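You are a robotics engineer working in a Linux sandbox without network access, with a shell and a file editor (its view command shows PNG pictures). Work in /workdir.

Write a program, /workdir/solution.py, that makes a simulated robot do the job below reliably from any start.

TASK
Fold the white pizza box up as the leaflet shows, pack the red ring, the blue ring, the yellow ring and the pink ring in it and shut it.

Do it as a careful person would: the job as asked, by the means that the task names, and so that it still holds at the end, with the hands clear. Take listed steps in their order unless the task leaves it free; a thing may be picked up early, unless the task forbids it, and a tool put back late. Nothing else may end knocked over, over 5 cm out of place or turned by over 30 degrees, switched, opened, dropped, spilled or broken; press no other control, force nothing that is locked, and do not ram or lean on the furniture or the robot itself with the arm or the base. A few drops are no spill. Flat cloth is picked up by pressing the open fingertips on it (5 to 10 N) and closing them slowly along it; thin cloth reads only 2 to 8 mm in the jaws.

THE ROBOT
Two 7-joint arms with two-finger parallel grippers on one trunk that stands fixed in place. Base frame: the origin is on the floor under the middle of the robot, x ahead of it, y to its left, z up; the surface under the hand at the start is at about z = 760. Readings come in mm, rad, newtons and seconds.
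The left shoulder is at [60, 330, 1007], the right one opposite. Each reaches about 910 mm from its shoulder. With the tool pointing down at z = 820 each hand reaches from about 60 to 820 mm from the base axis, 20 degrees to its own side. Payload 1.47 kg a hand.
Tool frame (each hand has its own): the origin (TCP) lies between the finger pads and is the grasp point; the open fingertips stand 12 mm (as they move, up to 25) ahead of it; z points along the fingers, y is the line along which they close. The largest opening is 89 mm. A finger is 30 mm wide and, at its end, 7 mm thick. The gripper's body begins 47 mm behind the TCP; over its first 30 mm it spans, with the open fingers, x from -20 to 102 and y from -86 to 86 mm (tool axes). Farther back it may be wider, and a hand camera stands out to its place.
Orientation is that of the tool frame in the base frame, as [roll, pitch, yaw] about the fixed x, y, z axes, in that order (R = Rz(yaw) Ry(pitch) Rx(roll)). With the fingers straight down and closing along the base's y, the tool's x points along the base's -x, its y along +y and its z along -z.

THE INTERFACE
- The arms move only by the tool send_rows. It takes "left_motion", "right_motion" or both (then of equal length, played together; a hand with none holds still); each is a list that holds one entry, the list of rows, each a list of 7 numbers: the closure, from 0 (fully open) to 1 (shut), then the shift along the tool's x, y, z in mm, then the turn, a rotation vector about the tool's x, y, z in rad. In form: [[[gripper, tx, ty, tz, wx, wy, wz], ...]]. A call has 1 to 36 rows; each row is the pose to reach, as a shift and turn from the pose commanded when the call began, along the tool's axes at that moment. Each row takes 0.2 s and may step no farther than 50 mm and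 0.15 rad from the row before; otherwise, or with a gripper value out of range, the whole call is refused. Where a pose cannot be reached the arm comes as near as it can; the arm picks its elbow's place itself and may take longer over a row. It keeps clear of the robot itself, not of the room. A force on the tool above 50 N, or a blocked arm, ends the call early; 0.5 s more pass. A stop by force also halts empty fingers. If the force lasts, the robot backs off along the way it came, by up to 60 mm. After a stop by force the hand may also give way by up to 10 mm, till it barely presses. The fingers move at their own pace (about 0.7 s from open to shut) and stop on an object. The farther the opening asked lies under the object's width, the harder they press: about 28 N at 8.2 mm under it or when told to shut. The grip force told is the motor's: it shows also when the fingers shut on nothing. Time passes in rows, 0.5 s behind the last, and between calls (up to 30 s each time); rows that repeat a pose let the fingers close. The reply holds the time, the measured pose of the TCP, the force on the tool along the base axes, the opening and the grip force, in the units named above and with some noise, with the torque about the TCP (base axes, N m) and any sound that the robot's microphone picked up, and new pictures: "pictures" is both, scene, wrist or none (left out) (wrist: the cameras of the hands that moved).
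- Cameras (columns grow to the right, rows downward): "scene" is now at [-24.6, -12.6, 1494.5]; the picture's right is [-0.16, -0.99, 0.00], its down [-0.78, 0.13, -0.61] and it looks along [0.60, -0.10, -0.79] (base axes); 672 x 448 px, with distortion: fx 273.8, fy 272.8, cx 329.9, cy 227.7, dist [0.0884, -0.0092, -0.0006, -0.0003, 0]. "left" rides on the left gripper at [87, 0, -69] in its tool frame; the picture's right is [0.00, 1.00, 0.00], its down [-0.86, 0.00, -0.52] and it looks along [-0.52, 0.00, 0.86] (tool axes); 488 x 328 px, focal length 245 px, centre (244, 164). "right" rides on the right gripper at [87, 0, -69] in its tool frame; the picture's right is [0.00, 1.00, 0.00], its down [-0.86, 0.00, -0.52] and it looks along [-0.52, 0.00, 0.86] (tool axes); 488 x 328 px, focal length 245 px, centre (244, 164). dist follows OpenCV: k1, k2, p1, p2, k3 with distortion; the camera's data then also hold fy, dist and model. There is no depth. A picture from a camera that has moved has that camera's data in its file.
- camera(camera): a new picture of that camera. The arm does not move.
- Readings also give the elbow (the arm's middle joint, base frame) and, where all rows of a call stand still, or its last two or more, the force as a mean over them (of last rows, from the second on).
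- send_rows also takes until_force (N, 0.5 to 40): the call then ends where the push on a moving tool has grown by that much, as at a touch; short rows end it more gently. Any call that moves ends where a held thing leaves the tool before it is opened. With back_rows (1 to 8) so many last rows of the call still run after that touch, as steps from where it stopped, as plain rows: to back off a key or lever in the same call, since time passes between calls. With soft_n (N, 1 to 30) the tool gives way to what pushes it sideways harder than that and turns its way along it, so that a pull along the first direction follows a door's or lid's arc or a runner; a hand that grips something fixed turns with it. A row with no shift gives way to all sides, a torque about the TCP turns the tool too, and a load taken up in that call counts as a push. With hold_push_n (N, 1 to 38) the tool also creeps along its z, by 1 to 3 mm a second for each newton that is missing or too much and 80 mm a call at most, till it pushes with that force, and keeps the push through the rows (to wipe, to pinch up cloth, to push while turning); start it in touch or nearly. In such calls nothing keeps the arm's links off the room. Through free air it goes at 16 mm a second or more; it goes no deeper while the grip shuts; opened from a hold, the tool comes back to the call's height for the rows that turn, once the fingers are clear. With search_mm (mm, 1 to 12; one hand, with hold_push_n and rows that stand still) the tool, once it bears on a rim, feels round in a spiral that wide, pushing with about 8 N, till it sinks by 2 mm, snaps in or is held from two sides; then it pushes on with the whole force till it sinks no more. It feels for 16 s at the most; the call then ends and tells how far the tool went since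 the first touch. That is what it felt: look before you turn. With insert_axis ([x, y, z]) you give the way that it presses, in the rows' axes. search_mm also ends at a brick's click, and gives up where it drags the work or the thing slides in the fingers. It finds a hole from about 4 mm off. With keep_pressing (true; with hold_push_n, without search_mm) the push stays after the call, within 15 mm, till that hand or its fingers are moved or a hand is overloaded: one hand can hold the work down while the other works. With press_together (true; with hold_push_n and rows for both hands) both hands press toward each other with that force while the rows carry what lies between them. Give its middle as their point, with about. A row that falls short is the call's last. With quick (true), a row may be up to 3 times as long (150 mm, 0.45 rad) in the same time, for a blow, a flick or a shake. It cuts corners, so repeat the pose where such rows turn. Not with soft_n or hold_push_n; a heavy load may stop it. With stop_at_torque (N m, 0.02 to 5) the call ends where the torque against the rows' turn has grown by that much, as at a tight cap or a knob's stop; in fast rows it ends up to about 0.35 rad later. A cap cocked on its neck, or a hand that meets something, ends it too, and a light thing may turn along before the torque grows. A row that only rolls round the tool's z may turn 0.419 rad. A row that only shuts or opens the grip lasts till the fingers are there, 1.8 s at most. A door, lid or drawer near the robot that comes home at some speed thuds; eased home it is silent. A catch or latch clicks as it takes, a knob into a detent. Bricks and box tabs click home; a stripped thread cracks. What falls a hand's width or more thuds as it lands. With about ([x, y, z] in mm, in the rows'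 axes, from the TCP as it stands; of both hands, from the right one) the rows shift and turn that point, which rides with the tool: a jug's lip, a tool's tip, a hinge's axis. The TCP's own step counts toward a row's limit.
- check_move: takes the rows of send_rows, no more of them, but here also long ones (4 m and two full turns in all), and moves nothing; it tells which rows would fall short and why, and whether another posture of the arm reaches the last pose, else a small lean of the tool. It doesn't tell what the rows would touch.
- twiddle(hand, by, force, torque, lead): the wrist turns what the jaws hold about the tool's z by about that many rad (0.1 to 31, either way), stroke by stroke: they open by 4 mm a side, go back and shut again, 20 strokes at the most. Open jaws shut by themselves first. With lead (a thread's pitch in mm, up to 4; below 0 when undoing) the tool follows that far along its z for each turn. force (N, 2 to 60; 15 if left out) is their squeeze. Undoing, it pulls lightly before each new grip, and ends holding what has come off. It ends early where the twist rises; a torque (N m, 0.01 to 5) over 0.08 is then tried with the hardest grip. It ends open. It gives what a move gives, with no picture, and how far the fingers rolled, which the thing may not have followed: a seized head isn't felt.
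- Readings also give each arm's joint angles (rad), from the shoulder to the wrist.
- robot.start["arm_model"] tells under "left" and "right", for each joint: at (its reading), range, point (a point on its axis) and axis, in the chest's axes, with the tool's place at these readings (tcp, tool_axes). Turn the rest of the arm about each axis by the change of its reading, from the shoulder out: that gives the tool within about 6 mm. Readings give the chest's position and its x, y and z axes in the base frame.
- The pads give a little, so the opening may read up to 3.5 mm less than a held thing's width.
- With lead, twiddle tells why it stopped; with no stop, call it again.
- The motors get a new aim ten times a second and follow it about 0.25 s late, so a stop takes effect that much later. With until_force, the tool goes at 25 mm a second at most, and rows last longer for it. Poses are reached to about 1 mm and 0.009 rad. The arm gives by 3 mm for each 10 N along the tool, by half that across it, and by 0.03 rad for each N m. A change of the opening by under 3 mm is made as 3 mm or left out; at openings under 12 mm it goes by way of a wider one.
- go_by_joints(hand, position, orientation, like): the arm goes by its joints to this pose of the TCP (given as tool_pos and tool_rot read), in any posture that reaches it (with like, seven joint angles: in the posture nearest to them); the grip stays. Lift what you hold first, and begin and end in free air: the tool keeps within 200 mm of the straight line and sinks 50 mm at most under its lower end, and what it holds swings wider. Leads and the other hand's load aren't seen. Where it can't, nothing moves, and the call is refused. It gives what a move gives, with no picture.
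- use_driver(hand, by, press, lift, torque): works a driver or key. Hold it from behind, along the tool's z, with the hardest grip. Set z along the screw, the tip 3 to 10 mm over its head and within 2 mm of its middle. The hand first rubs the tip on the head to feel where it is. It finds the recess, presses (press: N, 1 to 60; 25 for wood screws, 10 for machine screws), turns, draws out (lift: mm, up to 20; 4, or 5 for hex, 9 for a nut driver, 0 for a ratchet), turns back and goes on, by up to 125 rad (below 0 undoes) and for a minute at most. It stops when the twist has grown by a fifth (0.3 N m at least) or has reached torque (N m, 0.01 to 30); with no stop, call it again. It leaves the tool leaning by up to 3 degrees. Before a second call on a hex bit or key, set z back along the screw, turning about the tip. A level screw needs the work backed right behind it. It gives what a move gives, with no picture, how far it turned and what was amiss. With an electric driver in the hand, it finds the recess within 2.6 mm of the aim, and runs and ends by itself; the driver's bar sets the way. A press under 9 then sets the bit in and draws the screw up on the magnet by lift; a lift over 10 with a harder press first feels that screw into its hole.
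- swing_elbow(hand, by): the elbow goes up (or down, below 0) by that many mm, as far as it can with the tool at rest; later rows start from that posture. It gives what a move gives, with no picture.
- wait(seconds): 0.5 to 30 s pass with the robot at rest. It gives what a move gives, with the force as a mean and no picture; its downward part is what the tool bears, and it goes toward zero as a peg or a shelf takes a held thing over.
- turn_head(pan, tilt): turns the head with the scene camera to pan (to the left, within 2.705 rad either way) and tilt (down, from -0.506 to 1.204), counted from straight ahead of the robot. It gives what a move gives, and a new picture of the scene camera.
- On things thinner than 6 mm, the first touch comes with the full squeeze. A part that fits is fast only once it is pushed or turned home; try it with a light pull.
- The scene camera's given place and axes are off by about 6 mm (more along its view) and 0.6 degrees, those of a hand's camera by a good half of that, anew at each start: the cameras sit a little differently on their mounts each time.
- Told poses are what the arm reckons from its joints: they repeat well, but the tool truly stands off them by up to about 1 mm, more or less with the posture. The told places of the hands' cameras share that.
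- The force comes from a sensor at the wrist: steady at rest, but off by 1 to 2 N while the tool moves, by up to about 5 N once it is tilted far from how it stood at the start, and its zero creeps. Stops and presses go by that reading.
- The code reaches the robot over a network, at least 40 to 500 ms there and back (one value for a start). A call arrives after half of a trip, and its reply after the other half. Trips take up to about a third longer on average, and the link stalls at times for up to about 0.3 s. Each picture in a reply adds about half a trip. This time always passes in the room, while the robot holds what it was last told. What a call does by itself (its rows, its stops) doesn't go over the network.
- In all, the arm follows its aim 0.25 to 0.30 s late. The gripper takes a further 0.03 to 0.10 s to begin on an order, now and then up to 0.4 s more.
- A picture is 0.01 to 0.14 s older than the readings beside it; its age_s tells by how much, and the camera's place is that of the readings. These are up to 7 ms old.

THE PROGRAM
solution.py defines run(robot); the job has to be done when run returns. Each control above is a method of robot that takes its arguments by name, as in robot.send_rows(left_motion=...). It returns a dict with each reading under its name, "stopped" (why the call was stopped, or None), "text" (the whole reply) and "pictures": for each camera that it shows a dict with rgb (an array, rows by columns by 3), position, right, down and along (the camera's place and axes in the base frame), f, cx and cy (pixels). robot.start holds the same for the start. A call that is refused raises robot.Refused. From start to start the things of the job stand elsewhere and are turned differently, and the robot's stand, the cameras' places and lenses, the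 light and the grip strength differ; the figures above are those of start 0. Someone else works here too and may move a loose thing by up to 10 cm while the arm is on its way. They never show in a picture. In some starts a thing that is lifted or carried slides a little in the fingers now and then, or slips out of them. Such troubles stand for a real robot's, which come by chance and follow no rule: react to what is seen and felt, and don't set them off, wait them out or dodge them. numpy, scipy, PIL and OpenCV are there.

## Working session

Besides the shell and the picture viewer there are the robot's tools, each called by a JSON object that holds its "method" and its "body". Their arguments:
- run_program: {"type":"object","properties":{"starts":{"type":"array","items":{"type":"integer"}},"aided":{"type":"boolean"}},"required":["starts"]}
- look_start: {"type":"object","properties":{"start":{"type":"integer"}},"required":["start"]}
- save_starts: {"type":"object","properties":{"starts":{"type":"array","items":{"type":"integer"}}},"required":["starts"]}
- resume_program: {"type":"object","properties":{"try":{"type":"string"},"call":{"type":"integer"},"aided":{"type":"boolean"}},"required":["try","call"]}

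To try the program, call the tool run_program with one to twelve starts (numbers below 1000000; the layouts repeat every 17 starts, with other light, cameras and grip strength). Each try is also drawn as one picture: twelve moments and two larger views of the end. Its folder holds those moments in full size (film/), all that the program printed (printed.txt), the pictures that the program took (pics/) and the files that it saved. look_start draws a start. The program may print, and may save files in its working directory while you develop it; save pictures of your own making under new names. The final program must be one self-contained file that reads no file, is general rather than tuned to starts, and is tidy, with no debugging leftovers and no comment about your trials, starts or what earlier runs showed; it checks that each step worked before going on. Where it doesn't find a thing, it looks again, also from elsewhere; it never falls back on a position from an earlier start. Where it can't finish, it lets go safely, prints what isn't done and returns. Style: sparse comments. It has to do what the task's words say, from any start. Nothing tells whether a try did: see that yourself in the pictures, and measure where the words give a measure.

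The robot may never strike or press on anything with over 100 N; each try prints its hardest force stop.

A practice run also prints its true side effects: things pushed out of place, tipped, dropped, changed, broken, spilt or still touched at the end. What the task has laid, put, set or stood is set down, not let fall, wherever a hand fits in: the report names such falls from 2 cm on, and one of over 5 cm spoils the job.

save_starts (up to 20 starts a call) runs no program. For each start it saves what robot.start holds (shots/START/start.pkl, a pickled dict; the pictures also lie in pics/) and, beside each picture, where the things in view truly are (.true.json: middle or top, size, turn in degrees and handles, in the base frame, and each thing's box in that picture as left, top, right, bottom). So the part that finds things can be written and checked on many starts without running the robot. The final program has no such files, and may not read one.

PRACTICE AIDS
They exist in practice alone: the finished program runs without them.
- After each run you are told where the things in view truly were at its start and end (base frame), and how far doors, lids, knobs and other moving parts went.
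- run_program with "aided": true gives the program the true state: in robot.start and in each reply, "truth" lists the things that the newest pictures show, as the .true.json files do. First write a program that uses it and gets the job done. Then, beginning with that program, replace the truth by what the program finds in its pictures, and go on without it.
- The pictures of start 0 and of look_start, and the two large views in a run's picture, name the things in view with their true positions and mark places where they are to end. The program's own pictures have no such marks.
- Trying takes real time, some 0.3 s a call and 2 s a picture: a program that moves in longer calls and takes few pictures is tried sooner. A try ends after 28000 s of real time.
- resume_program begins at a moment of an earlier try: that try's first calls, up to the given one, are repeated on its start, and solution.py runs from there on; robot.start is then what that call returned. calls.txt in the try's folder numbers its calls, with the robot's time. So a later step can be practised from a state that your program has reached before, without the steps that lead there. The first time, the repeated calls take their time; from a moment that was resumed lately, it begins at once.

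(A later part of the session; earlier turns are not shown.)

{"method": "run_program", "body": {"starts": [34,36,37,38,39,40,41,42,43,44,46,47]}}

```text
start 34: the program ran to its end; ended at 607 s after 281 calls; force stops 0; side effects: none; picture: runs/046_start34/film.png
truly, at the start (base frame, mm): white pizza box middle [594.0, 87.0, 761.0], turned 2.0 degrees; red ring middle [462.0, -287.0, 780.0], turned 28.0 degrees; white pizza box inside top [594.0, 88.0, 763.0], turned 2.0 degrees; blue ring middle [537.0, -248.0, 780.0], turned 28.0 degrees; yellow ring middle [423.0, -212.0, 780.0], turned 28.0 degrees; pink ring middle [498.0, -173.0, 780.0], turned 28.0 degrees; napkin ring board middle [480.0, -230.0, 766.0], turned 28.0 degrees; white pizza box left side middle [493.0, 83.0, 761.0], turned to 0.0 degrees (shut 90.0, open 0.0); white pizza box left back ear middle [489.0, 183.0, 761.0], turned to 0.0 degrees (shut 90.0, open 0.0); white pizza box left front ear middle [497.0, -20.0, 761.0], turned to -0.0 degrees (shut 90.0, open 0.0); white pizza box left lid wing middle [496.0, 282.0, 761.0], turned to 0.0 degrees (shut 90.0, open 0.0); white pizza box back wall middle [590.0, 187.0, 761.0], turned to -0.0 degrees (shut 90.0, open 0.0); white pizza box front wall middle [598.0, -14.0, 761.0], turned to -0.0 degrees (shut 90.0, open 0.0); white pizza box wall top middle [599.0, -41.0, 761.0], turned to -0.0 degrees (shut 90.0, open 0.0); white pizza box lid middle [586.0, 283.0, 761.0], turned to -0.0 degrees (shut 90.0, open 0.0); white pizza box inner wall middle [600.0, -68.0, 761.0], turned to -0.0 degrees (shut 90.0, open 0.0)
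truly, at the end (base frame, mm): white pizza box middle [520.0, 73.0, 761.0], turned 4.0 degrees; white pizza box inside top [520.0, 75.0, 763.0], turned 4.0 degrees; white pizza box lid middle [519.0, 80.0, 806.0], turned to 95.0 degrees (shut 90.0, open 0.0); white pizza box left lid wing middle [447.0, 73.0, 788.0], turned to 88.4 degrees (shut 90.0, open 0.0); white pizza box left side middle [443.0, 68.0, 786.0], turned to 89.7 degrees (shut 90.0, open 0.0); white pizza box wall top middle [525.0, 0.0, 809.0], turned to 90.8 degrees (shut 90.0, open 0.0); white pizza box left back ear middle [465.0, 143.0, 786.0], turned to 89.5 degrees (shut 90.0, open 0.0); white pizza box inner wall middle [525.0, 4.0, 786.0], turned to 88.4 degrees (shut 90.0, open 0.0); white pizza box lid flap middle [524.0, 8.0, 784.0], turned to 84.7 degrees (shut 90.0, open 0.0); white pizza box front wall middle [525.0, -3.0, 786.0], turned to 89.4 degrees (shut 90.0, open 0.0); white pizza box back wall middle [515.0, 151.0, 786.0], turned to 87.5 degrees (shut 90.0, open 0.0); white pizza box right lid wing middle [591.0, 83.0, 788.0], turned to 91.9 degrees (shut 90.0, open 0.0); white pizza box right back ear middle [564.0, 150.0, 786.0], turned to 89.5 degrees (shut 90.0, open 0.0); white pizza box right side middle [596.0, 79.0, 786.0], turned to 89.7 degrees (shut 90.0, open 0.0); napkin ring board middle [480.0, -230.0, 766.0], turned 28.0 degrees; mixing cup middle [832.0, 458.0, 795.0], turned -90.0 degrees
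truly, parts that move: white pizza box left side turns from 90 (shut) to 0 (open) degrees: 0 at the start, 0 to 144.3 on the way, 89.7 at the end; white pizza box left back ear turns from 90 (shut) to 0 (open) degrees: 0 at the start, -22.8 to 150.1 on the way, 89.5 at the end; white pizza box left front ear turns from 90 (shut) to 0 (open) degrees: -0 at the start, -22.8 to 149.9 on the way, 89.6 at the end; white pizza box left lid wing turns from 90 (shut) to 0 (open) degrees: 0 at the start, 0 to 149.7 on the way, 88.4 at the end; white pizza box back wall turns from 90 (shut) to 0 (open) degrees: -0 at the start, -0.2 to 90.5 on the way, 87.5 at the end; white pizza box front wall turns from 90 (shut) to 0 (open) degrees: -0 at the start, -0 to 90.9 on the way, 89.4 at the end; white pizza box wall top turns from 90 (shut) to 0 (open) degrees: -0 at the start, -0 to 98.8 on the way, 90.8 at the end; white pizza box lid turns from 90 (shut) to 0 (open) degrees: -0 at the start, -0.8 to 95 on the way, 95 at the end

start 36: the program ran to its end; ended at 636 s after 258 calls; force stops 0; side effects: none; picture: runs/046_start36/film.png
truly, at the start (base frame, mm): white pizza box middle [496.0, 101.0, 761.0], turned -4.0 degrees; red ring middle [596.0, -243.0, 780.0], turned 81.0 degrees; white pizza box inside top [496.0, 103.0, 763.0], turned -4.0 degrees; blue ring middle [610.0, -159.0, 780.0], turned 81.0 degrees; yellow ring middle [512.0, -229.0, 780.0], turned 81.0 degrees; pink ring middle [526.0, -145.0, 780.0], turned 81.0 degrees; white pizza box left side middle [395.0, 108.0, 761.0], turned to 0.0 degrees (shut 90.0, open 0.0); white pizza box left front ear middle [389.0, 5.0, 761.0], turned to -0.0 degrees (shut 90.0, open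 0.0); white pizza box front wall middle [489.0, 0.0, 761.0], turned to -0.0 degrees (shut 90.0, open 0.0); white pizza box left back ear middle [402.0, 208.0, 761.0], turned to 0.0 degrees (shut 90.0, open 0.0); white pizza box wall top middle [487.0, -27.0, 761.0], turned to -0.0 degrees (shut 90.0, open 0.0); white pizza box inner wall middle [485.0, -54.0, 761.0], turned to -0.0 degrees (shut 90.0, open 0.0); white pizza box back wall middle [502.0, 202.0, 761.0], turned to -0.0 degrees (shut 90.0, open 0.0); white pizza box right side middle [596.0, 94.0, 761.0], turned to 0.0 degrees (shut 90.0, open 0.0); white pizza box right front ear middle [589.0, -8.0, 761.0], turned to -0.0 degrees (shut 90.0, open 0.0); white pizza box left lid wing middle [419.0, 306.0, 761.0], turned to 0.0 degrees (shut 90.0, open 0.0)
truly, at the end (base frame, mm): white pizza box middle [493.0, 96.0, 761.0], turned -5.0 degrees; white pizza box inside top [493.0, 98.0, 763.0], turned -5.0 degrees; white pizza box lid middle [494.0, 103.0, 806.0], turned to 94.9 degrees (shut 90.0, open 0.0); white pizza box left lid wing middle [422.0, 107.0, 788.0], turned to 89.6 degrees (shut 90.0, open 0.0); white pizza box left side middle [417.0, 102.0, 786.0], turned to 89.7 degrees (shut 90.0, open 0.0); white pizza box wall top middle [487.0, 23.0, 810.0], turned to 89.9 degrees (shut 90.0, open 0.0); white pizza box left back ear middle [450.0, 173.0, 786.0], turned to 89.5 degrees (shut 90.0, open 0.0); white pizza box inner wall middle [487.0, 27.0, 786.0], turned to 89.3 degrees (shut 90.0, open 0.0); white pizza box lid flap middle [488.0, 31.0, 784.0], turned to 84.7 degrees (shut 90.0, open 0.0); white pizza box front wall middle [487.0, 19.0, 786.0], turned to 89.4 degrees (shut 90.0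, open 0.0); white pizza box back wall middle [499.0, 173.0, 786.0], turned to 87.5 degrees (shut 90.0, open 0.0); white pizza box right lid wing middle [565.0, 95.0, 788.0], turned to 90.8 degrees (shut 90.0, open 0.0); white pizza box right back ear middle [549.0, 165.0, 786.0], turned to 89.5 degrees (shut 90.0, open 0.0); white pizza box right side middle [569.0, 90.0, 786.0], turned to 89.7 degrees (shut 90.0, open 0.0); mixing cup middle [732.0, 458.0, 795.0], turned -90.0 degrees; paint cup middle [720.0, 550.0, 790.0], turned -90.0 degrees
truly, parts that move: white pizza box left side turns from 90 (shut) to 0 (open) degrees: 0 at the start, 0 to 145.6 on the way, 89.7 at the end; white pizza box left front ear turns from 90 (shut) to 0 (open) degrees: -0 at the start, -26.2 to 150.3 on the way, 89.6 at the end; white pizza box front wall turns from 90 (shut) to 0 (open) degrees: -0 at the start, -0 to 90.8 on the way, 89.4 at the end; white pizza box left back ear turns from 90 (shut) to 0 (open) degrees: 0 at the start, -26.2 to 149.4 on the way, 89.5 at the end; white pizza box wall top turns from 90 (shut) to 0 (open) degrees: -0 at the start, -0 to 98.7 on the way, 89.9 at the end; white pizza box inner wall turns from 90 (shut) to 0 (open) degrees: -0 at the start, -0 to 107.8 on the way, 89.3 at the end; white pizza box back wall turns from 90 (shut) to 0 (open) degrees: -0 at the start, -0.2 to 90.5 on the way, 87.5 at the end; white pizza box right side turns from 90 (shut) to 0 (open) degrees: 0 at the start, 0 to 141.8 on the way, 89.7 at the end

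start 37: the program ran to its end; ended at 571 s after 272 calls; force stops 0; side effects: none; picture: runs/046_start37/film.png
truly, at the start (base frame, mm): white pizza box middle [540.0, 56.0, 761.0], turned 0.0 degrees; red ring middle [496.0, -268.0, 780.0], turned 133.0 degrees; white pizza box inside top [540.0, 58.0, 763.0], turned 0.0 degrees; blue ring middle [438.0, -206.0, 780.0], turned 133.0 degrees; yellow ring middle [434.0, -327.0, 780.0], turned 133.0 degrees; pink ring middle [376.0, -265.0, 780.0], turned 133.0 degrees; white pizza box left side middle [439.0, 56.0, 761.0], turned to 0.0 degrees (shut 90.0, open 0.0); napkin ring board middle [436.0, -267.0, 766.0], turned 133.0 degrees; white pizza box left back ear middle [440.0, 156.0, 761.0], turned to 0.0 degrees (shut 90.0, open 0.0); white pizza box left front ear middle [439.0, -46.0, 761.0], turned to -0.0 degrees (shut 90.0, open 0.0); white pizza box back wall middle [540.0, 157.0, 761.0], turned to -0.0 degrees (shut 90.0, open 0.0); white pizza box front wall middle [540.0, -45.0, 761.0], turned to -0.0 degrees (shut 90.0, open 0.0); white pizza box left lid wing middle [450.0, 256.0, 761.0], turned to 0.0 degrees (shut 90.0, open 0.0); white pizza box wall top middle [540.0, -72.0, 761.0], turned to -0.0 degrees (shut 90.0, open 0.0); white pizza box inner wall middle [540.0, -99.0, 761.0], turned to -0.0 degrees (shut 90.0, open 0.0); white pizza box lid middle [540.0, 252.0, 761.0], turned to -0.0 degrees (shut 90.0, open 0.0)
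truly, at the end (base frame, mm): white pizza box middle [513.0, 53.0, 761.0], turned 0.0 degrees; white pizza box inside top [513.0, 55.0, 763.0], turned 0.0 degrees; white pizza box lid middle [513.0, 60.0, 806.0], turned to 95.1 degrees (shut 90.0, open 0.0); white pizza box left lid wing middle [441.0, 58.0, 788.0], turned to 89.7 degrees (shut 90.0, open 0.0); white pizza box left side middle [436.0, 53.0, 786.0], turned to 89.7 degrees (shut 90.0, open 0.0); white pizza box wall top middle [513.0, -20.0, 810.0], turned to 83.3 degrees (shut 90.0, open 0.0); white pizza box left back ear middle [463.0, 126.0, 786.0], turned to 89.6 degrees (shut 90.0, open 0.0); white pizza box inner wall middle [513.0, -16.0, 787.0], turned to 95.7 degrees (shut 90.0, open 0.0); white pizza box lid flap middle [513.0, -12.0, 783.0], turned to 84.6 degrees (shut 90.0, open 0.0); white pizza box front wall middle [513.0, -24.0, 786.0], turned to 89.4 degrees (shut 90.0, open 0.0); white pizza box back wall middle [512.0, 131.0, 786.0], turned to 87.5 degrees (shut 90.0, open 0.0); white pizza box right lid wing middle [584.0, 59.0, 788.0], turned to 92.5 degrees (shut 90.0, open 0.0); white pizza box right back ear middle [562.0, 127.0, 786.0], turned to 89.6 degrees (shut 90.0, open 0.0); white pizza box right side middle [589.0, 54.0, 786.0], turned to 89.7 degrees (shut 90.0, open 0.0); mixing cup middle [782.0, 408.0, 795.0], turned -90.0 degrees; napkin ring board middle [436.0, -267.0, 766.0], turned 133.0 degrees
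truly, parts that move: white pizza box left side turns from 90 (shut) to 0 (open) degrees: 0 at the start, 0 to 145.6 on the way, 89.7 at the end; white pizza box left back ear turns from 90 (shut) to 0 (open) degrees: 0 at the start, -26.3 to 150 on the way, 89.6 at the end; white pizza box left front ear turns from 90 (shut) to 0 (open) degrees: -0 at the start, -26.3 to 150.1 on the way, 89.6 at the end; white pizza box back wall turns from 90 (shut) to 0 (open) degrees: -0 at the start, -0.2 to 90.5 on the way, 87.5 at the end; white pizza box front wall turns from 90 (shut) to 0 (open) degrees: -0 at the start, -0 to 91 on the way, 89.4 at the end; white pizza box left lid wing turns from 90 (shut) to 0 (open) degrees: 0 at the start, 0 to 153.2 on the way, 89.7 at the end; white pizza box wall top turns from 90 (shut) to 0 (open) degrees: -0 at the start, -0 to 99.3 on the way, 83.3 at the end; white pizza box inner wall turns from 90 (shut) to 0 (open) degrees: -0 at the start, -0 to 109.1 on the way, 95.7 at the end

start 38: the program ran to its end; ended at 635 s after 266 calls; force stops 0; side effects: none; picture: runs/046_start38/film.png
truly, at the start (base frame, mm): white pizza box middle [544.0, 25.0, 761.0], turned -3.0 degrees; red ring middle [469.0, -345.0, 780.0], turned 29.0 degrees; white pizza box inside top [544.0, 26.0, 763.0], turned -3.0 degrees; blue ring middle [543.0, -303.0, 780.0], turned 29.0 degrees; yellow ring middle [427.0, -271.0, 780.0], turned 29.0 degrees; pink ring middle [501.0, -229.0, 780.0], turned 29.0 degrees; napkin ring board middle [485.0, -287.0, 766.0], turned 29.0 degrees; white pizza box left side middle [444.0, 29.0, 761.0], turned to 0.0 degrees (shut 90.0, open 0.0); white pizza box left back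 ear middle [448.0, 129.0, 761.0], turned to 0.0 degrees (shut 90.0, open 0.0); white pizza box left front ear middle [439.0, -73.0, 761.0], turned to -0.0 degrees (shut 90.0, open 0.0); drying box plug middle [770.0, -498.0, 920.0], turned -180.0 degrees; white pizza box inner wall middle [537.0, -130.0, 761.0], turned to 0.0 degrees (shut 90.0, open 0.0); white pizza box back wall middle [549.0, 125.0, 761.0], turned to -0.0 degrees (shut 90.0, open 0.0); white pizza box front wall middle [540.0, -76.0, 761.0], turned to -0.0 degrees (shut 90.0, open 0.0); white pizza box wall top middle [538.0, -103.0, 761.0], turned to 0.0 degrees (shut 90.0, open 0.0); white pizza box left lid wing middle [463.0, 228.0, 761.0], turned to 0.0 degrees (shut 90.0, open 0.0)
truly, at the end (base frame, mm): white pizza box middle [514.0, 20.0, 761.0], turned -2.0 degrees; white pizza box inside top [514.0, 22.0, 763.0], turned -2.0 degrees; white pizza box lid middle [514.0, 28.0, 806.0], turned to 95.1 degrees (shut 90.0, open 0.0); white pizza box left lid wing middle [442.0, 28.0, 788.0], turned to 89.3 degrees (shut 90.0, open 0.0); white pizza box left side middle [437.0, 24.0, 786.0], turned to 89.7 degrees (shut 90.0, open 0.0); white pizza box wall top middle [511.0, -53.0, 810.0], turned to 87.5 degrees (shut 90.0, open 0.0); white pizza box left back ear middle [467.0, 96.0, 786.0], turned to 89.5 degrees (shut 90.0, open 0.0); white pizza box inner wall middle [511.0, -49.0, 786.0], turned to 91.7 degrees (shut 90.0, open 0.0); white pizza box lid flap middle [511.0, -45.0, 783.0], turned to 84.6 degrees (shut 90.0, open 0.0); white pizza box front wall middle [510.0, -56.0, 786.0], turned to 89.4 degrees (shut 90.0, open 0.0); white pizza box back wall middle [517.0, 98.0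, 786.0], turned to 87.5 degrees (shut 90.0, open 0.0); white pizza box right lid wing middle [585.0, 22.0, 788.0], turned to 92.6 degrees (shut 90.0, open 0.0); white pizza box right back ear middle [566.0, 92.0, 786.0], turned to 89.5 degrees (shut 90.0, open 0.0); white pizza box right side middle [590.0, 17.0, 786.0], turned to 89.7 degrees (shut 90.0, open 0.0); mixing cup middle [782.0, 458.0, 795.0], turned -90.0 degrees; napkin ring board middle [485.0, -287.0, 766.0], turned 29.0 degrees
truly, parts that move: white pizza box left side turns from 90 (shut) to 0 (open) degrees: 0 at the start, 0 to 145.2 on the way, 89.7 at the end; white pizza box left back ear turns from 90 (shut) to 0 (open) degrees: 0 at the start, -25.2 to 150 on the way, 89.5 at the end; white pizza box left front ear turns from 90 (shut) to 0 (open) degrees: -0 at the start, -25.3 to 150.6 on the way, 89.6 at the end; white pizza box inner wall turns from 90 (shut) to 0 (open) degrees: 0 at the start, 0 to 109.4 on the way, 91.7 at the end; white pizza box back wall turns from 90 (shut) to 0 (open) degrees: -0 at the start, -0.2 to 90.5 on the way, 87.5 at the end; white pizza box front wall turns from 90 (shut) to 0 (open) degrees: -0 at the start, -0 to 90.7 on the way, 89.4 at the end; white pizza box wall top turns from 90 (shut) to 0 (open) degrees: 0 at the start, 0 to 98.5 on the way, 87.5 at the end; white pizza box left lid wing turns from 90 (shut) to 0 (open) degrees: 0 at the start, 0 to 152.6 on the way, 89.3 at the end

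start 39: the program ran to its end; ended at 570 s after 257 calls; force stops 0; side effects: none; picture: runs/046_start39/film.png
truly, at the start (base frame, mm): white pizza box middle [495.0, 84.0, 761.0], turned -1.0 degrees; red ring middle [514.0, -273.0, 780.0], turned -1.0 degrees; white pizza box inside top [495.0, 85.0, 763.0], turned -1.0 degrees; blue ring middle [599.0, -275.0, 780.0], turned -1.0 degrees; yellow ring middle [516.0, -188.0, 780.0], turned -1.0 degrees; pink ring middle [601.0, -190.0, 780.0], turned -1.0 degrees; white pizza box left side middle [395.0, 86.0, 761.0], turned to 0.0 degrees (shut 90.0, open 0.0); white pizza box front wall middle [494.0, -17.0, 761.0], turned to -0.0 degrees (shut 90.0, open 0.0); white pizza box left front ear middle [393.0, -17.0, 761.0], turned to -0.0 degrees (shut 90.0, open 0.0); white pizza box wall top middle [493.0, -44.0, 761.0], turned to -0.0 degrees (shut 90.0, open 0.0); white pizza box back wall middle [497.0, 185.0, 761.0], turned to -0.0 degrees (shut 90.0, open 0.0); white pizza box left back ear middle [397.0, 186.0, 761.0], turned to 0.0 degrees (shut 90.0, open 0.0); white pizza box right side middle [596.0, 82.0, 761.0], turned to 0.0 degrees (shut 90.0, open 0.0); white pizza box inner wall middle [493.0, -71.0, 761.0], turned to -0.0 degrees (shut 90.0, open 0.0); white pizza box right front ear middle [594.0, -20.0, 761.0], turned to -0.0 degrees (shut 90.0, open 0.0); napkin ring board middle [557.0, -232.0, 766.0], turned -1.0 degrees
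truly, at the end (base frame, mm): white pizza box middle [494.0, 77.0, 761.0], turned -1.0 degrees; white pizza box inside top [494.0, 79.0, 763.0], turned -1.0 degrees; white pizza box lid middle [494.0, 84.0, 806.0], turned to 94.4 degrees (shut 90.0, open 0.0); white pizza box left lid wing middle [422.0, 83.0, 788.0], turned to 90.5 degrees (shut 90.0, open 0.0); white pizza box left side middle [417.0, 79.0, 786.0], turned to 89.6 degrees (shut 90.0, open 0.0); white pizza box wall top middle [492.0, 4.0, 810.0], turned to 90.0 degrees (shut 90.0, open 0.0); white pizza box left back ear middle [445.0, 152.0, 786.0], turned to 89.4 degrees (shut 90.0, open 0.0); white pizza box inner wall middle [492.0, 8.0, 786.0], turned to 89.1 degrees (shut 90.0, open 0.0); white pizza box lid flap middle [493.0, 12.0, 784.0], turned to 85.3 degrees (shut 90.0, open 0.0); white pizza box front wall middle [492.0, 1.0, 786.0], turned to 89.4 degrees (shut 90.0, open 0.0); white pizza box back wall middle [495.0, 155.0, 786.0], turned to 88.0 degrees (shut 90.0, open 0.0); white pizza box right lid wing middle [565.0, 81.0, 788.0], turned to 92.7 degrees (shut 90.0, open 0.0); white pizza box right back ear middle [545.0, 150.0, 786.0], turned to 89.4 degrees (shut 90.0, open 0.0); white pizza box right side middle [570.0, 76.0, 786.0], turned to 89.6 degrees (shut 90.0, open 0.0); mixing cup middle [732.0, 458.0, 795.0], turned -90.0 degrees; paint cup middle [720.0, 550.0, 790.0], turned -90.0 degrees
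truly, parts that move: white pizza box left side turns from 90 (shut) to 0 (open) degrees: 0 at the start, 0 to 146.6 on the way, 89.6 at the end; white pizza box front wall turns from 90 (shut) to 0 (open) degrees: -0 at the start, -0 to 90.7 on the way, 89.4 at the end; white pizza box left front ear turns from 90 (shut) to 0 (open) degrees: -0 at the start, -27.9 to 148 on the way, 89.6 at the end; white pizza box wall top turns from 90 (shut) to 0 (open) degrees: -0 at the start, -0 to 98.2 on the way, 90 at the end; white pizza box back wall turns from 90 (shut) to 0 (open) degrees: -0 at the start, -0.2 to 90.5 on the way, 88 at the end; white pizza box left back ear turns from 90 (shut) to 0 (open) degrees: 0 at the start, -27.9 to 147.3 on the way, 89.4 at the end; white pizza box right side turns from 90 (shut) to 0 (open) degrees: 0 at the start, 0 to 142 on the way, 89.6 at the end; white pizza box inner wall turns from 90 (shut) to 0 (open) degrees: -0 at the start, -0 to 105.2 on the way, 89.1 at the end

start 40: the program ran to its end; ended at 666 s after 274 calls; force stops 0; side effects: none; picture: runs/046_start40/film.png
truly, at the start (base frame, mm): white pizza box middle [590.0, 106.0, 761.0], turned 0.0 degrees; red ring middle [531.0, -185.0, 780.0], turned -150.0 degrees; white pizza box inside top [590.0, 108.0, 763.0], turned 0.0 degrees; blue ring middle [458.0, -228.0, 780.0], turned -150.0 degrees; yellow ring middle [574.0, -258.0, 780.0], turned -150.0 degrees; pink ring middle [500.0, -301.0, 780.0], turned -150.0 degrees; white pizza box left front ear middle [489.0, 4.0, 761.0], turned to -0.0 degrees (shut 90.0, open 0.0); white pizza box left side middle [489.0, 106.0, 761.0], turned to 0.0 degrees (shut 90.0,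 open 0.0); white pizza box front wall middle [590.0, 5.0, 761.0], turned to -0.0 degrees (shut 90.0, open 0.0); white pizza box wall top middle [590.0, -22.0, 761.0], turned to -0.0 degrees (shut 90.0, open 0.0); napkin ring board middle [516.0, -243.0, 766.0], turned -150.0 degrees; white pizza box inner wall middle [590.0, -49.0, 761.0], turned to -0.0 degrees (shut 90.0, open 0.0); white pizza box left back ear middle [490.0, 206.0, 761.0], turned to 0.0 degrees (shut 90.0, open 0.0); white pizza box back wall middle [590.0, 207.0, 761.0], turned to -0.0 degrees (shut 90.0, open 0.0); white pizza box right front ear middle [691.0, 4.0, 761.0], turned to -0.0 degrees (shut 90.0, open 0.0); white pizza box right side middle [691.0, 106.0, 761.0], turned to 0.0 degrees (shut 90.0, open 0.0)
truly, at the end (base frame, mm): white pizza box middle [517.0, 102.0, 761.0], turned 1.0 degrees; white pizza box inside top [517.0, 103.0, 763.0], turned 1.0 degrees; white pizza box lid middle [517.0, 109.0, 807.0], turned to 94.6 degrees (shut 90.0, open 0.0); white pizza box left lid wing middle [445.0, 105.0, 788.0], turned to 89.4 degrees (shut 90.0, open 0.0); white pizza box left side middle [440.0, 100.0, 786.0], turned to 89.6 degrees (shut 90.0, open 0.0); white pizza box wall top middle [518.0, 28.0, 810.0], turned to 82.7 degrees (shut 90.0, open 0.0); white pizza box left back ear middle [466.0, 174.0, 786.0], turned to 89.6 degrees (shut 90.0, open 0.0); white pizza box inner wall middle [518.0, 32.0, 787.0], turned to 96.4 degrees (shut 90.0, open 0.0); white pizza box lid flap middle [518.0, 36.0, 785.0], turned to 85.1 degrees (shut 90.0, open 0.0); white pizza box front wall middle [518.0, 25.0, 786.0], turned to 89.4 degrees (shut 90.0, open 0.0); white pizza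 box back wall middle [516.0, 179.0, 786.0], turned to 87.5 degrees (shut 90.0, open 0.0); white pizza box right lid wing middle [588.0, 107.0, 788.0], turned to 91.5 degrees (shut 90.0, open 0.0); white pizza box right back ear middle [565.0, 176.0, 786.0], turned to 89.6 degrees (shut 90.0, open 0.0); white pizza box right side middle [594.0, 103.0, 786.0], turned to 89.6 degrees (shut 90.0, open 0.0); mixing cup middle [832.0, 458.0, 795.0], turned -90.0 degrees; napkin ring board middle [516.0, -243.0, 766.0], turned -150.0 degrees
truly, parts that move: white pizza box left front ear turns from 90 (shut) to 0 (open) degrees: -0 at the start, -26.5 to 151 on the way, 89.6 at the end; white pizza box left side turns from 90 (shut) to 0 (open) degrees: 0 at the start, 0 to 145.6 on the way, 89.6 at the end; white pizza box front wall turns from 90 (shut) to 0 (open) degrees: -0 at the start, -0 to 90.9 on the way, 89.4 at the end; white pizza box wall top turns from 90 (shut) to 0 (open) degrees: -0 at the start, -0 to 98.8 on the way, 82.7 at the end; white pizza box inner wall turns from 90 (shut) to 0 (open) degrees: -0 at the start, -0 to 106.6 on the way, 96.4 at the end; white pizza box left back ear turns from 90 (shut) to 0 (open) degrees: 0 at the start, -26.5 to 149.7 on the way, 89.6 at the end; white pizza box back wall turns from 90 (shut) to 0 (open) degrees: -0 at the start, -0.2 to 90.5 on the way, 87.5 at the end; white pizza box right front ear turns from 90 (shut) to 0 (open) degrees: -0 at the start, -14.6 to 150.3 on the way, 89.6 at the end

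start 41: the program ran to its end; ended at 554 s after 261 calls; force stops 0; side effects: none; picture: runs/046_start41/film.png
truly, at the start (base frame, mm): white pizza box middle [498.0, 96.0, 761.0], turned -5.0 degrees; red ring middle [368.0, -177.0, 780.0], turned -110.0 degrees; white pizza box inside top [499.0, 97.0, 763.0], turned -5.0 degrees; blue ring middle [338.0, -257.0, 780.0], turned -110.0 degrees; yellow ring middle [448.0, -206.0, 780.0], turned -110.0 degrees; pink ring middle [418.0, -286.0, 780.0], turned -110.0 degrees; white pizza box front wall middle [489.0, -5.0, 761.0], turned to -0.0 degrees (shut 90.0, open 0.0); white pizza box wall top middle [487.0, -32.0, 761.0], turned to -0.0 degrees (shut 90.0, open 0.0); white pizza box left front ear middle [389.0, 3.0, 761.0], turned to -0.0 degrees (shut 90.0, open 0.0); white pizza box inner wall middle [484.0, -59.0, 761.0], turned to -0.0 degrees (shut 90.0, open 0.0); white pizza box left side middle [398.0, 105.0, 761.0], turned to 0.0 degrees (shut 90.0, open 0.0); white pizza box right front ear middle [589.0, -16.0, 761.0], turned to -0.0 degrees (shut 90.0, open 0.0); white pizza box right side middle [599.0, 86.0, 761.0], turned to 0.0 degrees (shut 90.0, open 0.0); white pizza box back wall middle [508.0, 196.0, 761.0], turned to -0.0 degrees (shut 90.0, open 0.0); white pizza box left back ear middle [408.0, 204.0, 761.0], turned to 0.0 degrees (shut 90.0, open 0.0); white pizza box right back ear middle [608.0, 186.0, 761.0], turned to 0.0 degrees (shut 90.0, open 0.0)
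truly, at the end (base frame, mm): white pizza box middle [499.0, 90.0, 761.0], turned -6.0 degrees; white pizza box inside top [499.0, 92.0, 763.0], turned -6.0 degrees; white pizza box lid middle [499.0, 97.0, 806.0], turned to 95.1 degrees (shut 90.0, open 0.0); white pizza box left lid wing middle [427.0, 102.0, 788.0], turned to 88.3 degrees (shut 90.0, open 0.0); white pizza box left side middle [423.0, 98.0, 786.0], turned to 89.7 degrees (shut 90.0, open 0.0); white pizza box wall top middle [491.0, 17.0, 810.0], turned to 90.1 degrees (shut 90.0, open 0.0); white pizza box left back ear middle [457.0, 168.0, 786.0], turned to 89.5 degrees (shut 90.0, open 0.0); white pizza box inner wall middle [492.0, 21.0, 786.0], turned to 89.0 degrees (shut 90.0, open 0.0); white pizza box lid flap middle [492.0, 25.0, 783.0], turned to 84.5 degrees (shut 90.0, open 0.0); white pizza box front wall middle [491.0, 14.0, 786.0], turned to 89.4 degrees (shut 90.0, open 0.0); white pizza box back wall middle [506.0, 167.0, 786.0], turned to 87.5 degrees (shut 90.0, open 0.0); white pizza box right lid wing middle [570.0, 88.0, 788.0], turned to 91.9 degrees (shut 90.0, open 0.0); white pizza box right back ear middle [555.0, 158.0, 786.0], turned to 89.5 degrees (shut 90.0, open 0.0); white pizza box right side middle [575.0, 83.0, 786.0], turned to 89.7 degrees (shut 90.0, open 0.0); mixing cup middle [732.0, 458.0, 795.0], turned -90.0 degrees; paint cup middle [720.0, 550.0, 790.0], turned -90.0 degrees
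truly, parts that move: white pizza box front wall turns from 90 (shut) to 0 (open) degrees: -0 at the start, -0 to 90.7 on the way, 89.4 at the end; white pizza box wall top turns from 90 (shut) to 0 (open) degrees: -0 at the start, -0 to 98.1 on the way, 90.1 at the end; white pizza box left front ear turns from 90 (shut) to 0 (open) degrees: -0 at the start, -23.7 to 149.6 on the way, 89.6 at the end; white pizza box inner wall turns from 90 (shut) to 0 (open) degrees: -0 at the start, -0 to 108.1 on the way, 89 at the end; white pizza box left side turns from 90 (shut) to 0 (open) degrees: 0 at the start, 0 to 144.7 on the way, 89.7 at the end; white pizza box right front ear turns from 90 (shut) to 0 (open) degrees: -0 at the start, -18.6 to 151.9 on the way, 89.6 at the end; white pizza box right side turns from 90 (shut) to 0 (open) degrees: 0 at the start, 0 to 142.8 on the way, 89.7 at the end; white pizza box back wall turns from 90 (shut) to 0 (open) degrees: -0 at the start, -0.2 to 90.5 on the way, 87.5 at the end

start 42: the program ran to its end; ended at 268 s after 117 calls; force stops 0; side effects: none; picture: runs/046_start42/film.png
truly, at the start (base frame, mm): white pizza box middle [598.0, 98.0, 761.0], turned 2.0 degrees; red ring middle [435.0, -207.0, 780.0], turned -87.0 degrees; white pizza box inside top [598.0, 100.0, 763.0], turned 2.0 degrees; blue ring middle [440.0, -292.0, 780.0], turned -87.0 degrees; yellow ring middle [520.0, -202.0, 780.0], turned -87.0 degrees; pink ring middle [524.0, -287.0, 780.0], turned -87.0 degrees; white pizza box left side middle [498.0, 94.0, 761.0], turned to 0.0 degrees (shut 90.0, open 0.0); white pizza box left back ear middle [494.0, 195.0, 761.0], turned to 0.0 degrees (shut 90.0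, open 0.0); white pizza box left front ear middle [501.0, -8.0, 761.0], turned to -0.0 degrees (shut 90.0, open 0.0); white pizza box back wall middle [595.0, 199.0, 761.0], turned to -0.0 degrees (shut 90.0, open 0.0); white pizza box front wall middle [602.0, -3.0, 761.0], turned to -0.0 degrees (shut 90.0, open 0.0); napkin ring board middle [480.0, -247.0, 766.0], turned -87.0 degrees; white pizza box wall top middle [603.0, -30.0, 761.0], turned to -0.0 degrees (shut 90.0, open 0.0); white pizza box left lid wing middle [501.0, 294.0, 761.0], turned to 0.0 degrees (shut 90.0, open 0.0); white pizza box inner wall middle [604.0, -57.0, 761.0], turned to -0.0 degrees (shut 90.0, open 0.0); white pizza box right side middle [699.0, 102.0, 761.0], turned to 0.0 degrees (shut 90.0, open 0.0)
truly, at the end (base frame, mm): white pizza box middle [528.0, 97.0, 762.0], turned 2.0 degrees; red ring middle [435.0, -207.0, 780.0], turned -87.0 degrees; white pizza box inside top [528.0, 98.0, 763.0], turned 2.0 degrees; yellow ring middle [520.0, -202.0, 780.0], turned -87.0 degrees; white pizza box right back ear middle [575.0, 173.0, 786.0], turned to 87.1 degrees (shut 90.0, open 0.0); white pizza box left back ear middle [475.0, 170.0, 786.0], turned to 84.8 degrees (shut 90.0, open 0.0); white pizza box back wall middle [524.0, 197.0, 762.0], turned to -0.0 degrees (shut 90.0, open 0.0); white pizza box lid middle [520.0, 293.0, 761.0], turned to 0.0 degrees (shut 90.0, open 0.0); white pizza box right lid wing middle [610.0, 300.0, 762.0], turned to 0.1 degrees (shut 90.0, open 0.0); white pizza box right side middle [605.0, 100.0, 786.0], turned to 88.8 degrees (shut 90.0, open 0.0); white pizza box left lid wing middle [430.0, 292.0, 762.0], turned to 0.2 degrees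 (shut 90.0, open 0.0); white pizza box left side middle [451.0, 94.0, 786.0], turned to 88.8 degrees (shut 90.0, open 0.0); white pizza box lid flap middle [516.0, 384.0, 762.0], turned to 0.0 degrees (shut 90.0, open 0.0); white pizza box wall top middle [531.0, 23.0, 810.0], turned to 80.2 degrees (shut 90.0, open 0.0); white pizza box inner wall middle [531.0, 27.0, 787.0], turned to 98.8 degrees (shut 90.0, open 0.0); white pizza box front wall middle [531.0, 20.0, 786.0], turned to 89.5 degrees (shut 90.0, open 0.0)
truly, parts that move: white pizza box left side turns from 90 (shut) to 0 (open) degrees: 0 at the start, 0 to 145.2 on the way, 88.8 at the end; white pizza box left back ear turns from 90 (shut) to 0 (open) degrees: 0 at the start, -25.1 to 147.7 on the way, 84.8 at the end; white pizza box left front ear turns from 90 (shut) to 0 (open) degrees: -0 at the start, -25.2 to 149.4 on the way, 89.6 at the end; white pizza box back wall turns from 90 (shut) to 0 (open) degrees: -0 at the start, -0 to 0.2 on the way, -0 at the end; white pizza box front wall turns from 90 (shut) to 0 (open) degrees: -0 at the start, -0 to 90.7 on the way, 89.5 at the end; white pizza box wall top turns from 90 (shut) to 0 (open) degrees: -0 at the start, -0 to 98.6 on the way, 80.2 at the end; white pizza box left lid wing turns from 90 (shut) to 0 (open) degrees: 0 at the start, 0 to 0.2 on the way, 0.2 at the end; white pizza box inner wall turns from 90 (shut) to 0 (open) degrees: -0 at the start, -0 to 107.4 on the way, 98.8 at the end
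Gave up: the arm was stopped: stopped in row 8 (right hand): the arm was blocked (hand on something outside); the commanded pose is now the measured one. Not done: fold the wings and the tuck, raise the lid, pack the rings, shut the lid.

start 43: the program ran to its end; ended at 642 s after 273 calls; force stops 0; side effects: none; picture: runs/046_start43/film.png
truly, at the start (base frame, mm): white pizza box middle [598.0, 102.0, 761.0], turned -3.0 degrees; red ring middle [706.0, -229.0, 780.0], turned 133.0 degrees; white pizza box inside top [598.0, 104.0, 763.0], turned -3.0 degrees; blue ring middle [649.0, -167.0, 780.0], turned 133.0 degrees; yellow ring middle [644.0, -287.0, 780.0], turned 133.0 degrees; pink ring middle [586.0, -225.0, 780.0], turned 133.0 degrees; white pizza box left side middle [498.0, 107.0, 761.0], turned to 0.0 degrees (shut 90.0, open 0.0); white pizza box left back ear middle [503.0, 207.0, 761.0], turned to 0.0 degrees (shut 90.0, open 0.0); white pizza box left front ear middle [492.0, 5.0, 761.0], turned to -0.0 degrees (shut 90.0, open 0.0); white pizza box left lid wing middle [518.0, 306.0, 761.0], turned to 0.0 degrees (shut 90.0, open 0.0); white pizza box back wall middle [603.0, 203.0, 761.0], turned to -0.0 degrees (shut 90.0, open 0.0); white pizza box front wall middle [593.0, 1.0, 761.0], turned to -0.0 degrees (shut 90.0, open 0.0); white pizza box wall top middle [591.0, -26.0, 761.0], turned to -0.0 degrees (shut 90.0, open 0.0); white pizza box inner wall middle [590.0, -53.0, 761.0], turned to -0.0 degrees (shut 90.0, open 0.0); white pizza box lid middle [608.0, 298.0, 761.0], turned to -0.0 degrees (shut 90.0, open 0.0); white pizza box right side middle [699.0, 97.0, 761.0], turned to 0.0 degrees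 (shut 90.0, open 0.0)
truly, at the end (base frame, mm): white pizza box middle [524.0, 101.0, 761.0], turned -3.0 degrees; white pizza box inside top [524.0, 103.0, 763.0], turned -3.0 degrees; white pizza box lid middle [525.0, 108.0, 806.0], turned to 94.9 degrees (shut 90.0, open 0.0); white pizza box left lid wing middle [452.0, 109.0, 788.0], turned to 90.0 degrees (shut 90.0, open 0.0); white pizza box left side middle [448.0, 104.0, 786.0], turned to 89.6 degrees (shut 90.0, open 0.0); white pizza box wall top middle [521.0, 27.0, 810.0], turned to 90.5 degrees (shut 90.0, open 0.0); white pizza box left back ear middle [478.0, 176.0, 786.0], turned to 89.5 degrees (shut 90.0, open 0.0); white pizza box inner wall middle [521.0, 31.0, 786.0], turned to 88.6 degrees (shut 90.0, open 0.0); white pizza box lid flap middle [521.0, 36.0, 784.0], turned to 84.7 degrees (shut 90.0, open 0.0); white pizza box front wall middle [521.0, 24.0, 786.0], turned to 89.4 degrees (shut 90.0, open 0.0); white pizza box back wall middle [528.0, 178.0, 786.0], turned to 87.5 degrees (shut 90.0, open 0.0); white pizza box right lid wing middle [596.0, 102.0, 788.0], turned to 92.1 degrees (shut 90.0, open 0.0); white pizza box right back ear middle [577.0, 172.0, 786.0], turned to 89.5 degrees (shut 90.0, open 0.0); white pizza box right side middle [601.0, 97.0, 786.0], turned to 89.6 degrees (shut 90.0, open 0.0); mixing cup middle [832.0, 458.0, 795.0], turned -90.0 degrees; paint cup middle [820.0, 550.0, 790.0], turned -90.0 degrees
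truly, parts that move: white pizza box left side turns from 90 (shut) to 0 (open) degrees: 0 at the start, 0 to 145.7 on the way, 89.6 at the end; white pizza box left back ear turns from 90 (shut) to 0 (open) degrees: 0 at the start, -26.7 to 149.2 on the way, 89.5 at the end; white pizza box left front ear turns from 90 (shut) to 0 (open) degrees: -0 at the start, -26.7 to 147.7 on the way, 89.6 at the end; white pizza box left lid wing turns from 90 (shut) to 0 (open) degrees: 0 at the start, 0 to 152.7 on the way, 90 at the end; white pizza box back wall turns from 90 (shut) to 0 (open) degrees: -0 at the start, -0.2 to 90.5 on the way, 87.5 at the end; white pizza box front wall turns from 90 (shut) to 0 (open) degrees: -0 at the start, -0 to 90.9 on the way, 89.4 at the end; white pizza box wall top turns from 90 (shut) to 0 (open) degrees: -0 at the start, -0 to 97.7 on the way, 90.5 at the end; white pizza box inner wall turns from 90 (shut) to 0 (open) degrees: -0 at the start, -0 to 106.4 on the way, 88.6 at the end

start 44: the program ran to its end; ended at 612 s after 276 calls; force stops 0; side effects: none; picture: runs/046_start44/film.png
truly, at the start (base frame, mm): white pizza box middle [590.0, 56.0, 761.0], turned 0.0 degrees; red ring middle [427.0, -281.0, 780.0], turned -54.0 degrees; white pizza box inside top [590.0, 58.0, 763.0], turned 0.0 degrees; blue ring middle [477.0, -350.0, 780.0], turned -54.0 degrees; yellow ring middle [496.0, -231.0, 780.0], turned -54.0 degrees; pink ring middle [546.0, -300.0, 780.0], turned -54.0 degrees; white pizza box left side middle [489.0, 56.0, 761.0], turned to 0.0 degrees (shut 90.0, open 0.0); white pizza box left front ear middle [489.0, -46.0, 761.0], turned to -0.0 degrees (shut 90.0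, open 0.0); white pizza box left back ear middle [490.0, 156.0, 761.0], turned to 0.0 degrees (shut 90.0, open 0.0); napkin ring board middle [486.0, -290.0, 766.0], turned -54.0 degrees; white pizza box front wall middle [590.0, -45.0, 761.0], turned to -0.0 degrees (shut 90.0, open 0.0); white pizza box back wall middle [590.0, 157.0, 761.0], turned to -0.0 degrees (shut 90.0, open 0.0); white pizza box left lid wing middle [500.0, 255.0, 761.0], turned to 0.0 degrees (shut 90.0, open 0.0); white pizza box wall top middle [590.0, -72.0, 761.0], turned to -0.0 degrees (shut 90.0, open 0.0); white pizza box inner wall middle [590.0, -99.0, 761.0], turned to -0.0 degrees (shut 90.0, open 0.0); white pizza box lid middle [590.0, 252.0, 761.0], turned to -0.0 degrees (shut 90.0, open 0.0)
truly, at the end (base frame, mm): white pizza box middle [518.0, 50.0, 761.0], turned 0.0 degrees; white pizza box inside top [518.0, 52.0, 763.0], turned 0.0 degrees; white pizza box lid middle [517.0, 57.0, 806.0], turned to 95.1 degrees (shut 90.0, open 0.0); white pizza box left lid wing middle [445.0, 55.0, 788.0], turned to 89.9 degrees (shut 90.0, open 0.0); white pizza box left side middle [441.0, 50.0, 786.0], turned to 89.7 degrees (shut 90.0, open 0.0); white pizza box wall top middle [518.0, -23.0, 809.0], turned to 91.0 degrees (shut 90.0, open 0.0); white pizza box left back ear middle [467.0, 124.0, 786.0], turned to 89.4 degrees (shut 90.0, open 0.0); white pizza box inner wall middle [518.0, -19.0, 786.0], turned to 88.2 degrees (shut 90.0, open 0.0); white pizza box lid flap middle [518.0, -15.0, 783.0], turned to 84.5 degrees (shut 90.0, open 0.0); white pizza box front wall middle [518.0, -26.0, 786.0], turned to 89.4 degrees (shut 90.0, open 0.0); white pizza box back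 wall middle [517.0, 128.0, 786.0], turned to 87.5 degrees (shut 90.0, open 0.0); white pizza box right lid wing middle [589.0, 56.0, 788.0], turned to 92.2 degrees (shut 90.0, open 0.0); white pizza box right back ear middle [567.0, 124.0, 786.0], turned to 89.4 degrees (shut 90.0, open 0.0); white pizza box right side middle [594.0, 51.0, 786.0], turned to 89.7 degrees (shut 90.0, open 0.0); mixing cup middle [832.0, 408.0, 795.0], turned -90.0 degrees; napkin ring board middle [486.0, -290.0, 766.0], turned -54.0 degrees
truly, parts that move: white pizza box left side turns from 90 (shut) to 0 (open) degrees: 0 at the start, 0 to 145.2 on the way, 89.7 at the end; white pizza box left front ear turns from 90 (shut) to 0 (open) degrees: -0 at the start, -25.1 to 148.3 on the way, 89.6 at the end; white pizza box left back ear turns from 90 (shut) to 0 (open) degrees: 0 at the start, -25.1 to 147.2 on the way, 89.4 at the end; white pizza box front wall turns from 90 (shut) to 0 (open) degrees: -0 at the start, -0 to 91.1 on the way, 89.4 at the end; white pizza box back wall turns from 90 (shut) to 0 (open) degrees: -0 at the start, -0.3 to 90.5 on the way, 87.5 at the end; white pizza box left lid wing turns from 90 (shut) to 0 (open) degrees: 0 at the start, 0 to 153.5 on the way, 89.9 at the end; white pizza box wall top turns from 90 (shut) to 0 (open) degrees: -0 at the start, -0 to 98 on the way, 91 at the end; white pizza box inner wall turns from 90 (shut) to 0 (open) degrees: -0 at the start, -0 to 106.9 on the way, 88.2 at the end

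start 46: the program ran to its end; ended at 623 s after 277 calls; force stops 0; side effects: none; picture: runs/046_start46/film.png
truly, at the start (base frame, mm): white pizza box middle [598.0, 96.0, 761.0], turned 3.0 degrees; red ring middle [528.0, -298.0, 780.0], turned 99.0 degrees; white pizza box inside top [598.0, 98.0, 763.0], turned 3.0 degrees; blue ring middle [516.0, -214.0, 780.0], turned 99.0 degrees; yellow ring middle [444.0, -311.0, 780.0], turned 99.0 degrees; pink ring middle [432.0, -227.0, 780.0], turned 99.0 degrees; napkin ring board middle [480.0, -263.0, 766.0], turned 99.0 degrees; white pizza box left side middle [497.0, 91.0, 761.0], turned to 0.0 degrees (shut 90.0, open 0.0); white pizza box left front ear middle [503.0, -11.0, 761.0], turned to -0.0 degrees (shut 90.0, open 0.0); white pizza box left back ear middle [492.0, 191.0, 761.0], turned to 0.0 degrees (shut 90.0, open 0.0); white pizza box front wall middle [603.0, -4.0, 761.0], turned to -0.0 degrees (shut 90.0, open 0.0); white pizza box back wall middle [592.0, 197.0, 761.0], turned to -0.0 degrees (shut 90.0, open 0.0); white pizza box left lid wing middle [497.0, 290.0, 761.0], turned to 0.0 degrees (shut 90.0, open 0.0); white pizza box wall top middle [605.0, -32.0, 761.0], turned to -0.0 degrees (shut 90.0, open 0.0); white pizza box inner wall middle [606.0, -59.0, 761.0], turned to -0.0 degrees (shut 90.0, open 0.0); white pizza box lid middle [587.0, 292.0, 761.0], turned to -0.0 degrees (shut 90.0, open 0.0)
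truly, at the end (base frame, mm): white pizza box middle [527.0, 82.0, 761.0], turned 4.0 degrees; white pizza box inside top [527.0, 84.0, 763.0], turned 4.0 degrees; white pizza box lid middle [527.0, 89.0, 806.0], turned to 94.1 degrees (shut 90.0, open 0.0); white pizza box left lid wing middle [455.0, 81.0, 788.0], turned to 89.8 degrees (shut 90.0, open 0.0); white pizza box left side middle [451.0, 77.0, 786.0], turned to 89.6 degrees (shut 90.0, open 0.0); white pizza box wall top middle [532.0, 9.0, 810.0], turned to 90.6 degrees (shut 90.0, open 0.0); white pizza box left back ear middle [473.0, 152.0, 786.0], turned to 89.5 degrees (shut 90.0, open 0.0); white pizza box inner wall middle [532.0, 13.0, 786.0], turned to 88.6 degrees (shut 90.0, open 0.0); white pizza box lid flap middle [532.0, 17.0, 784.0], turned to 85.7 degrees (shut 90.0, open 0.0); white pizza box front wall middle [533.0, 6.0, 786.0], turned to 89.4 degrees (shut 90.0, open 0.0); white pizza box back wall middle [522.0, 160.0, 786.0], turned to 88.4 degrees (shut 90.0, open 0.0); white pizza box right lid wing middle [598.0, 92.0, 788.0], turned to 91.0 degrees (shut 90.0, open 0.0); white pizza box right back ear middle [572.0, 159.0, 786.0], turned to 89.5 degrees (shut 90.0, open 0.0); white pizza box right side middle [604.0, 88.0, 786.0], turned to 89.6 degrees (shut 90.0, open 0.0); napkin ring board middle [480.0, -263.0, 766.0], turned 99.0 degrees; mixing cup middle [832.0, 458.0, 795.0], turned -90.0 degrees
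truly, parts that move: white pizza box left side turns from 90 (shut) to 0 (open) degrees: 0 at the start, 0 to 145.5 on the way, 89.6 at the end; white pizza box left front ear turns from 90 (shut) to 0 (open) degrees: -0 at the start, -26.2 to 146.8 on the way, 89.6 at the end; white pizza box left back ear turns from 90 (shut) to 0 (open) degrees: 0 at the start, -26.2 to 148.7 on the way, 89.5 at the end; white pizza box front wall turns from 90 (shut) to 0 (open) degrees: -0 at the start, -0 to 90.7 on the way, 89.4 at the end; white pizza box back wall turns from 90 (shut) to 0 (open) degrees: -0 at the start, -0.2 to 90.5 on the way, 88.4 at the end; white pizza box left lid wing turns from 90 (shut) to 0 (open) degrees: 0 at the start, 0 to 151.3 on the way, 89.8 at the end; white pizza box wall top turns from 90 (shut) to 0 (open) degrees: -0 at the start, -0 to 98.4 on the way, 90.6 at the end; white pizza box inner wall turns from 90 (shut) to 0 (open) degrees: -0 at the start, -0 to 106.9 on the way, 88.6 at the end

start 47: the program ran to its end; ended at 580 s after 266 calls; force stops 0; side effects: none; picture: runs/046_start47/film.png
truly, at the start (base frame, mm): white pizza box middle [600.0, 99.0, 761.0], turned 2.0 degrees; red ring middle [506.0, -163.0, 780.0], turned -133.0 degrees; white pizza box inside top [599.0, 100.0, 763.0], turned 2.0 degrees; blue ring middle [448.0, -225.0, 780.0], turned -133.0 degrees; yellow ring middle [568.0, -221.0, 780.0], turned -133.0 degrees; pink ring middle [510.0, -283.0, 780.0], turned -133.0 degrees; white pizza box left side middle [499.0, 94.0, 761.0], turned to 0.0 degrees (shut 90.0, open 0.0); white pizza box left front ear middle [504.0, -8.0, 761.0], turned to -0.0 degrees (shut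 90.0, open 0.0); white pizza box front wall middle [604.0, -2.0, 761.0], turned to -0.0 degrees (shut 90.0, open 0.0); white pizza box left back ear middle [495.0, 194.0, 761.0], turned to 0.0 degrees (shut 90.0, open 0.0); white pizza box wall top middle [605.0, -29.0, 761.0], turned to -0.0 degrees (shut 90.0, open 0.0); white pizza box inner wall middle [606.0, -56.0, 761.0], turned to -0.0 degrees (shut 90.0, open 0.0); white pizza box back wall middle [595.0, 199.0, 761.0], turned to -0.0 degrees (shut 90.0, open 0.0); white pizza box right side middle [700.0, 103.0, 761.0], turned to 0.0 degrees (shut 90.0, open 0.0); white pizza box right front ear middle [704.0, 1.0, 761.0], turned to -0.0 degrees (shut 90.0, open 0.0); white pizza box left lid wing middle [501.0, 294.0, 761.0], turned to 0.0 degrees (shut 90.0, open 0.0)
truly, at the end (base frame, mm): white pizza box middle [527.0, 88.0, 761.0], turned 4.0 degrees; white pizza box inside top [527.0, 90.0, 763.0], turned 4.0 degrees; white pizza box lid middle [526.0, 95.0, 806.0], turned to 95.1 degrees (shut 90.0, open 0.0); white pizza box left lid wing middle [454.0, 88.0, 788.0], turned to 89.6 degrees (shut 90.0, open 0.0); white pizza box left side middle [450.0, 82.0, 786.0], turned to 89.7 degrees (shut 90.0, open 0.0); white pizza box wall top middle [532.0, 15.0, 809.0], turned to 91.0 degrees (shut 90.0, open 0.0); white pizza box left back ear middle [472.0, 158.0, 786.0], turned to 89.5 degrees (shut 90.0, open 0.0); white pizza box inner wall middle [532.0, 19.0, 786.0], turned to 88.1 degrees (shut 90.0, open 0.0); white pizza box lid flap middle [532.0, 23.0, 783.0], turned to 84.5 degrees (shut 90.0, open 0.0); white pizza box front wall middle [533.0, 12.0, 786.0], turned to 89.4 degrees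 (shut 90.0, open 0.0); white pizza box back wall middle [521.0, 166.0, 786.0], turned to 87.5 degrees (shut 90.0, open 0.0); white pizza box right lid wing middle [598.0, 98.0, 788.0], turned to 89.6 degrees (shut 90.0, open 0.0); white pizza box right back ear middle [571.0, 165.0, 786.0], turned to 89.5 degrees (shut 90.0, open 0.0); white pizza box right side middle [603.0, 94.0, 786.0], turned to 89.7 degrees (shut 90.0, open 0.0); napkin ring board middle [508.0, -223.0, 766.0], turned -133.0 degrees; mixing cup middle [832.0, 458.0, 795.0], turned -90.0 degrees
truly, parts that move: white pizza box left side turns from 90 (shut) to 0 (open) degrees: 0 at the start, 0 to 146.1 on the way, 89.7 at the end; white pizza box left front ear turns from 90 (shut) to 0 (open) degrees: -0 at the start, -27.7 to 148.8 on the way, 89.6 at the end; white pizza box front wall turns from 90 (shut) to 0 (open) degrees: -0 at the start, -0 to 91 on the way, 89.4 at the end; white pizza box left back ear turns from 90 (shut) to 0 (open) degrees: 0 at the start, -27.6 to 148 on the way, 89.5 at the end; white pizza box wall top turns from 90 (shut) to 0 (open) degrees: -0 at the start, -0 to 98.9 on the way, 91 at the end; white pizza box inner wall turns from 90 (shut) to 0 (open) degrees: -0 at the start, -0 to 104.6 on the way, 88.1 at the end; white pizza box back wall turns from 90 (shut) to 0 (open) degrees: -0 at the start, -0.2 to 90.5 on the way, 87.5 at the end; white pizza box right side turns from 90 (shut) to 0 (open) degrees: 0 at the start, -0.1 to 140.8 on the way, 89.7 at the end
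```

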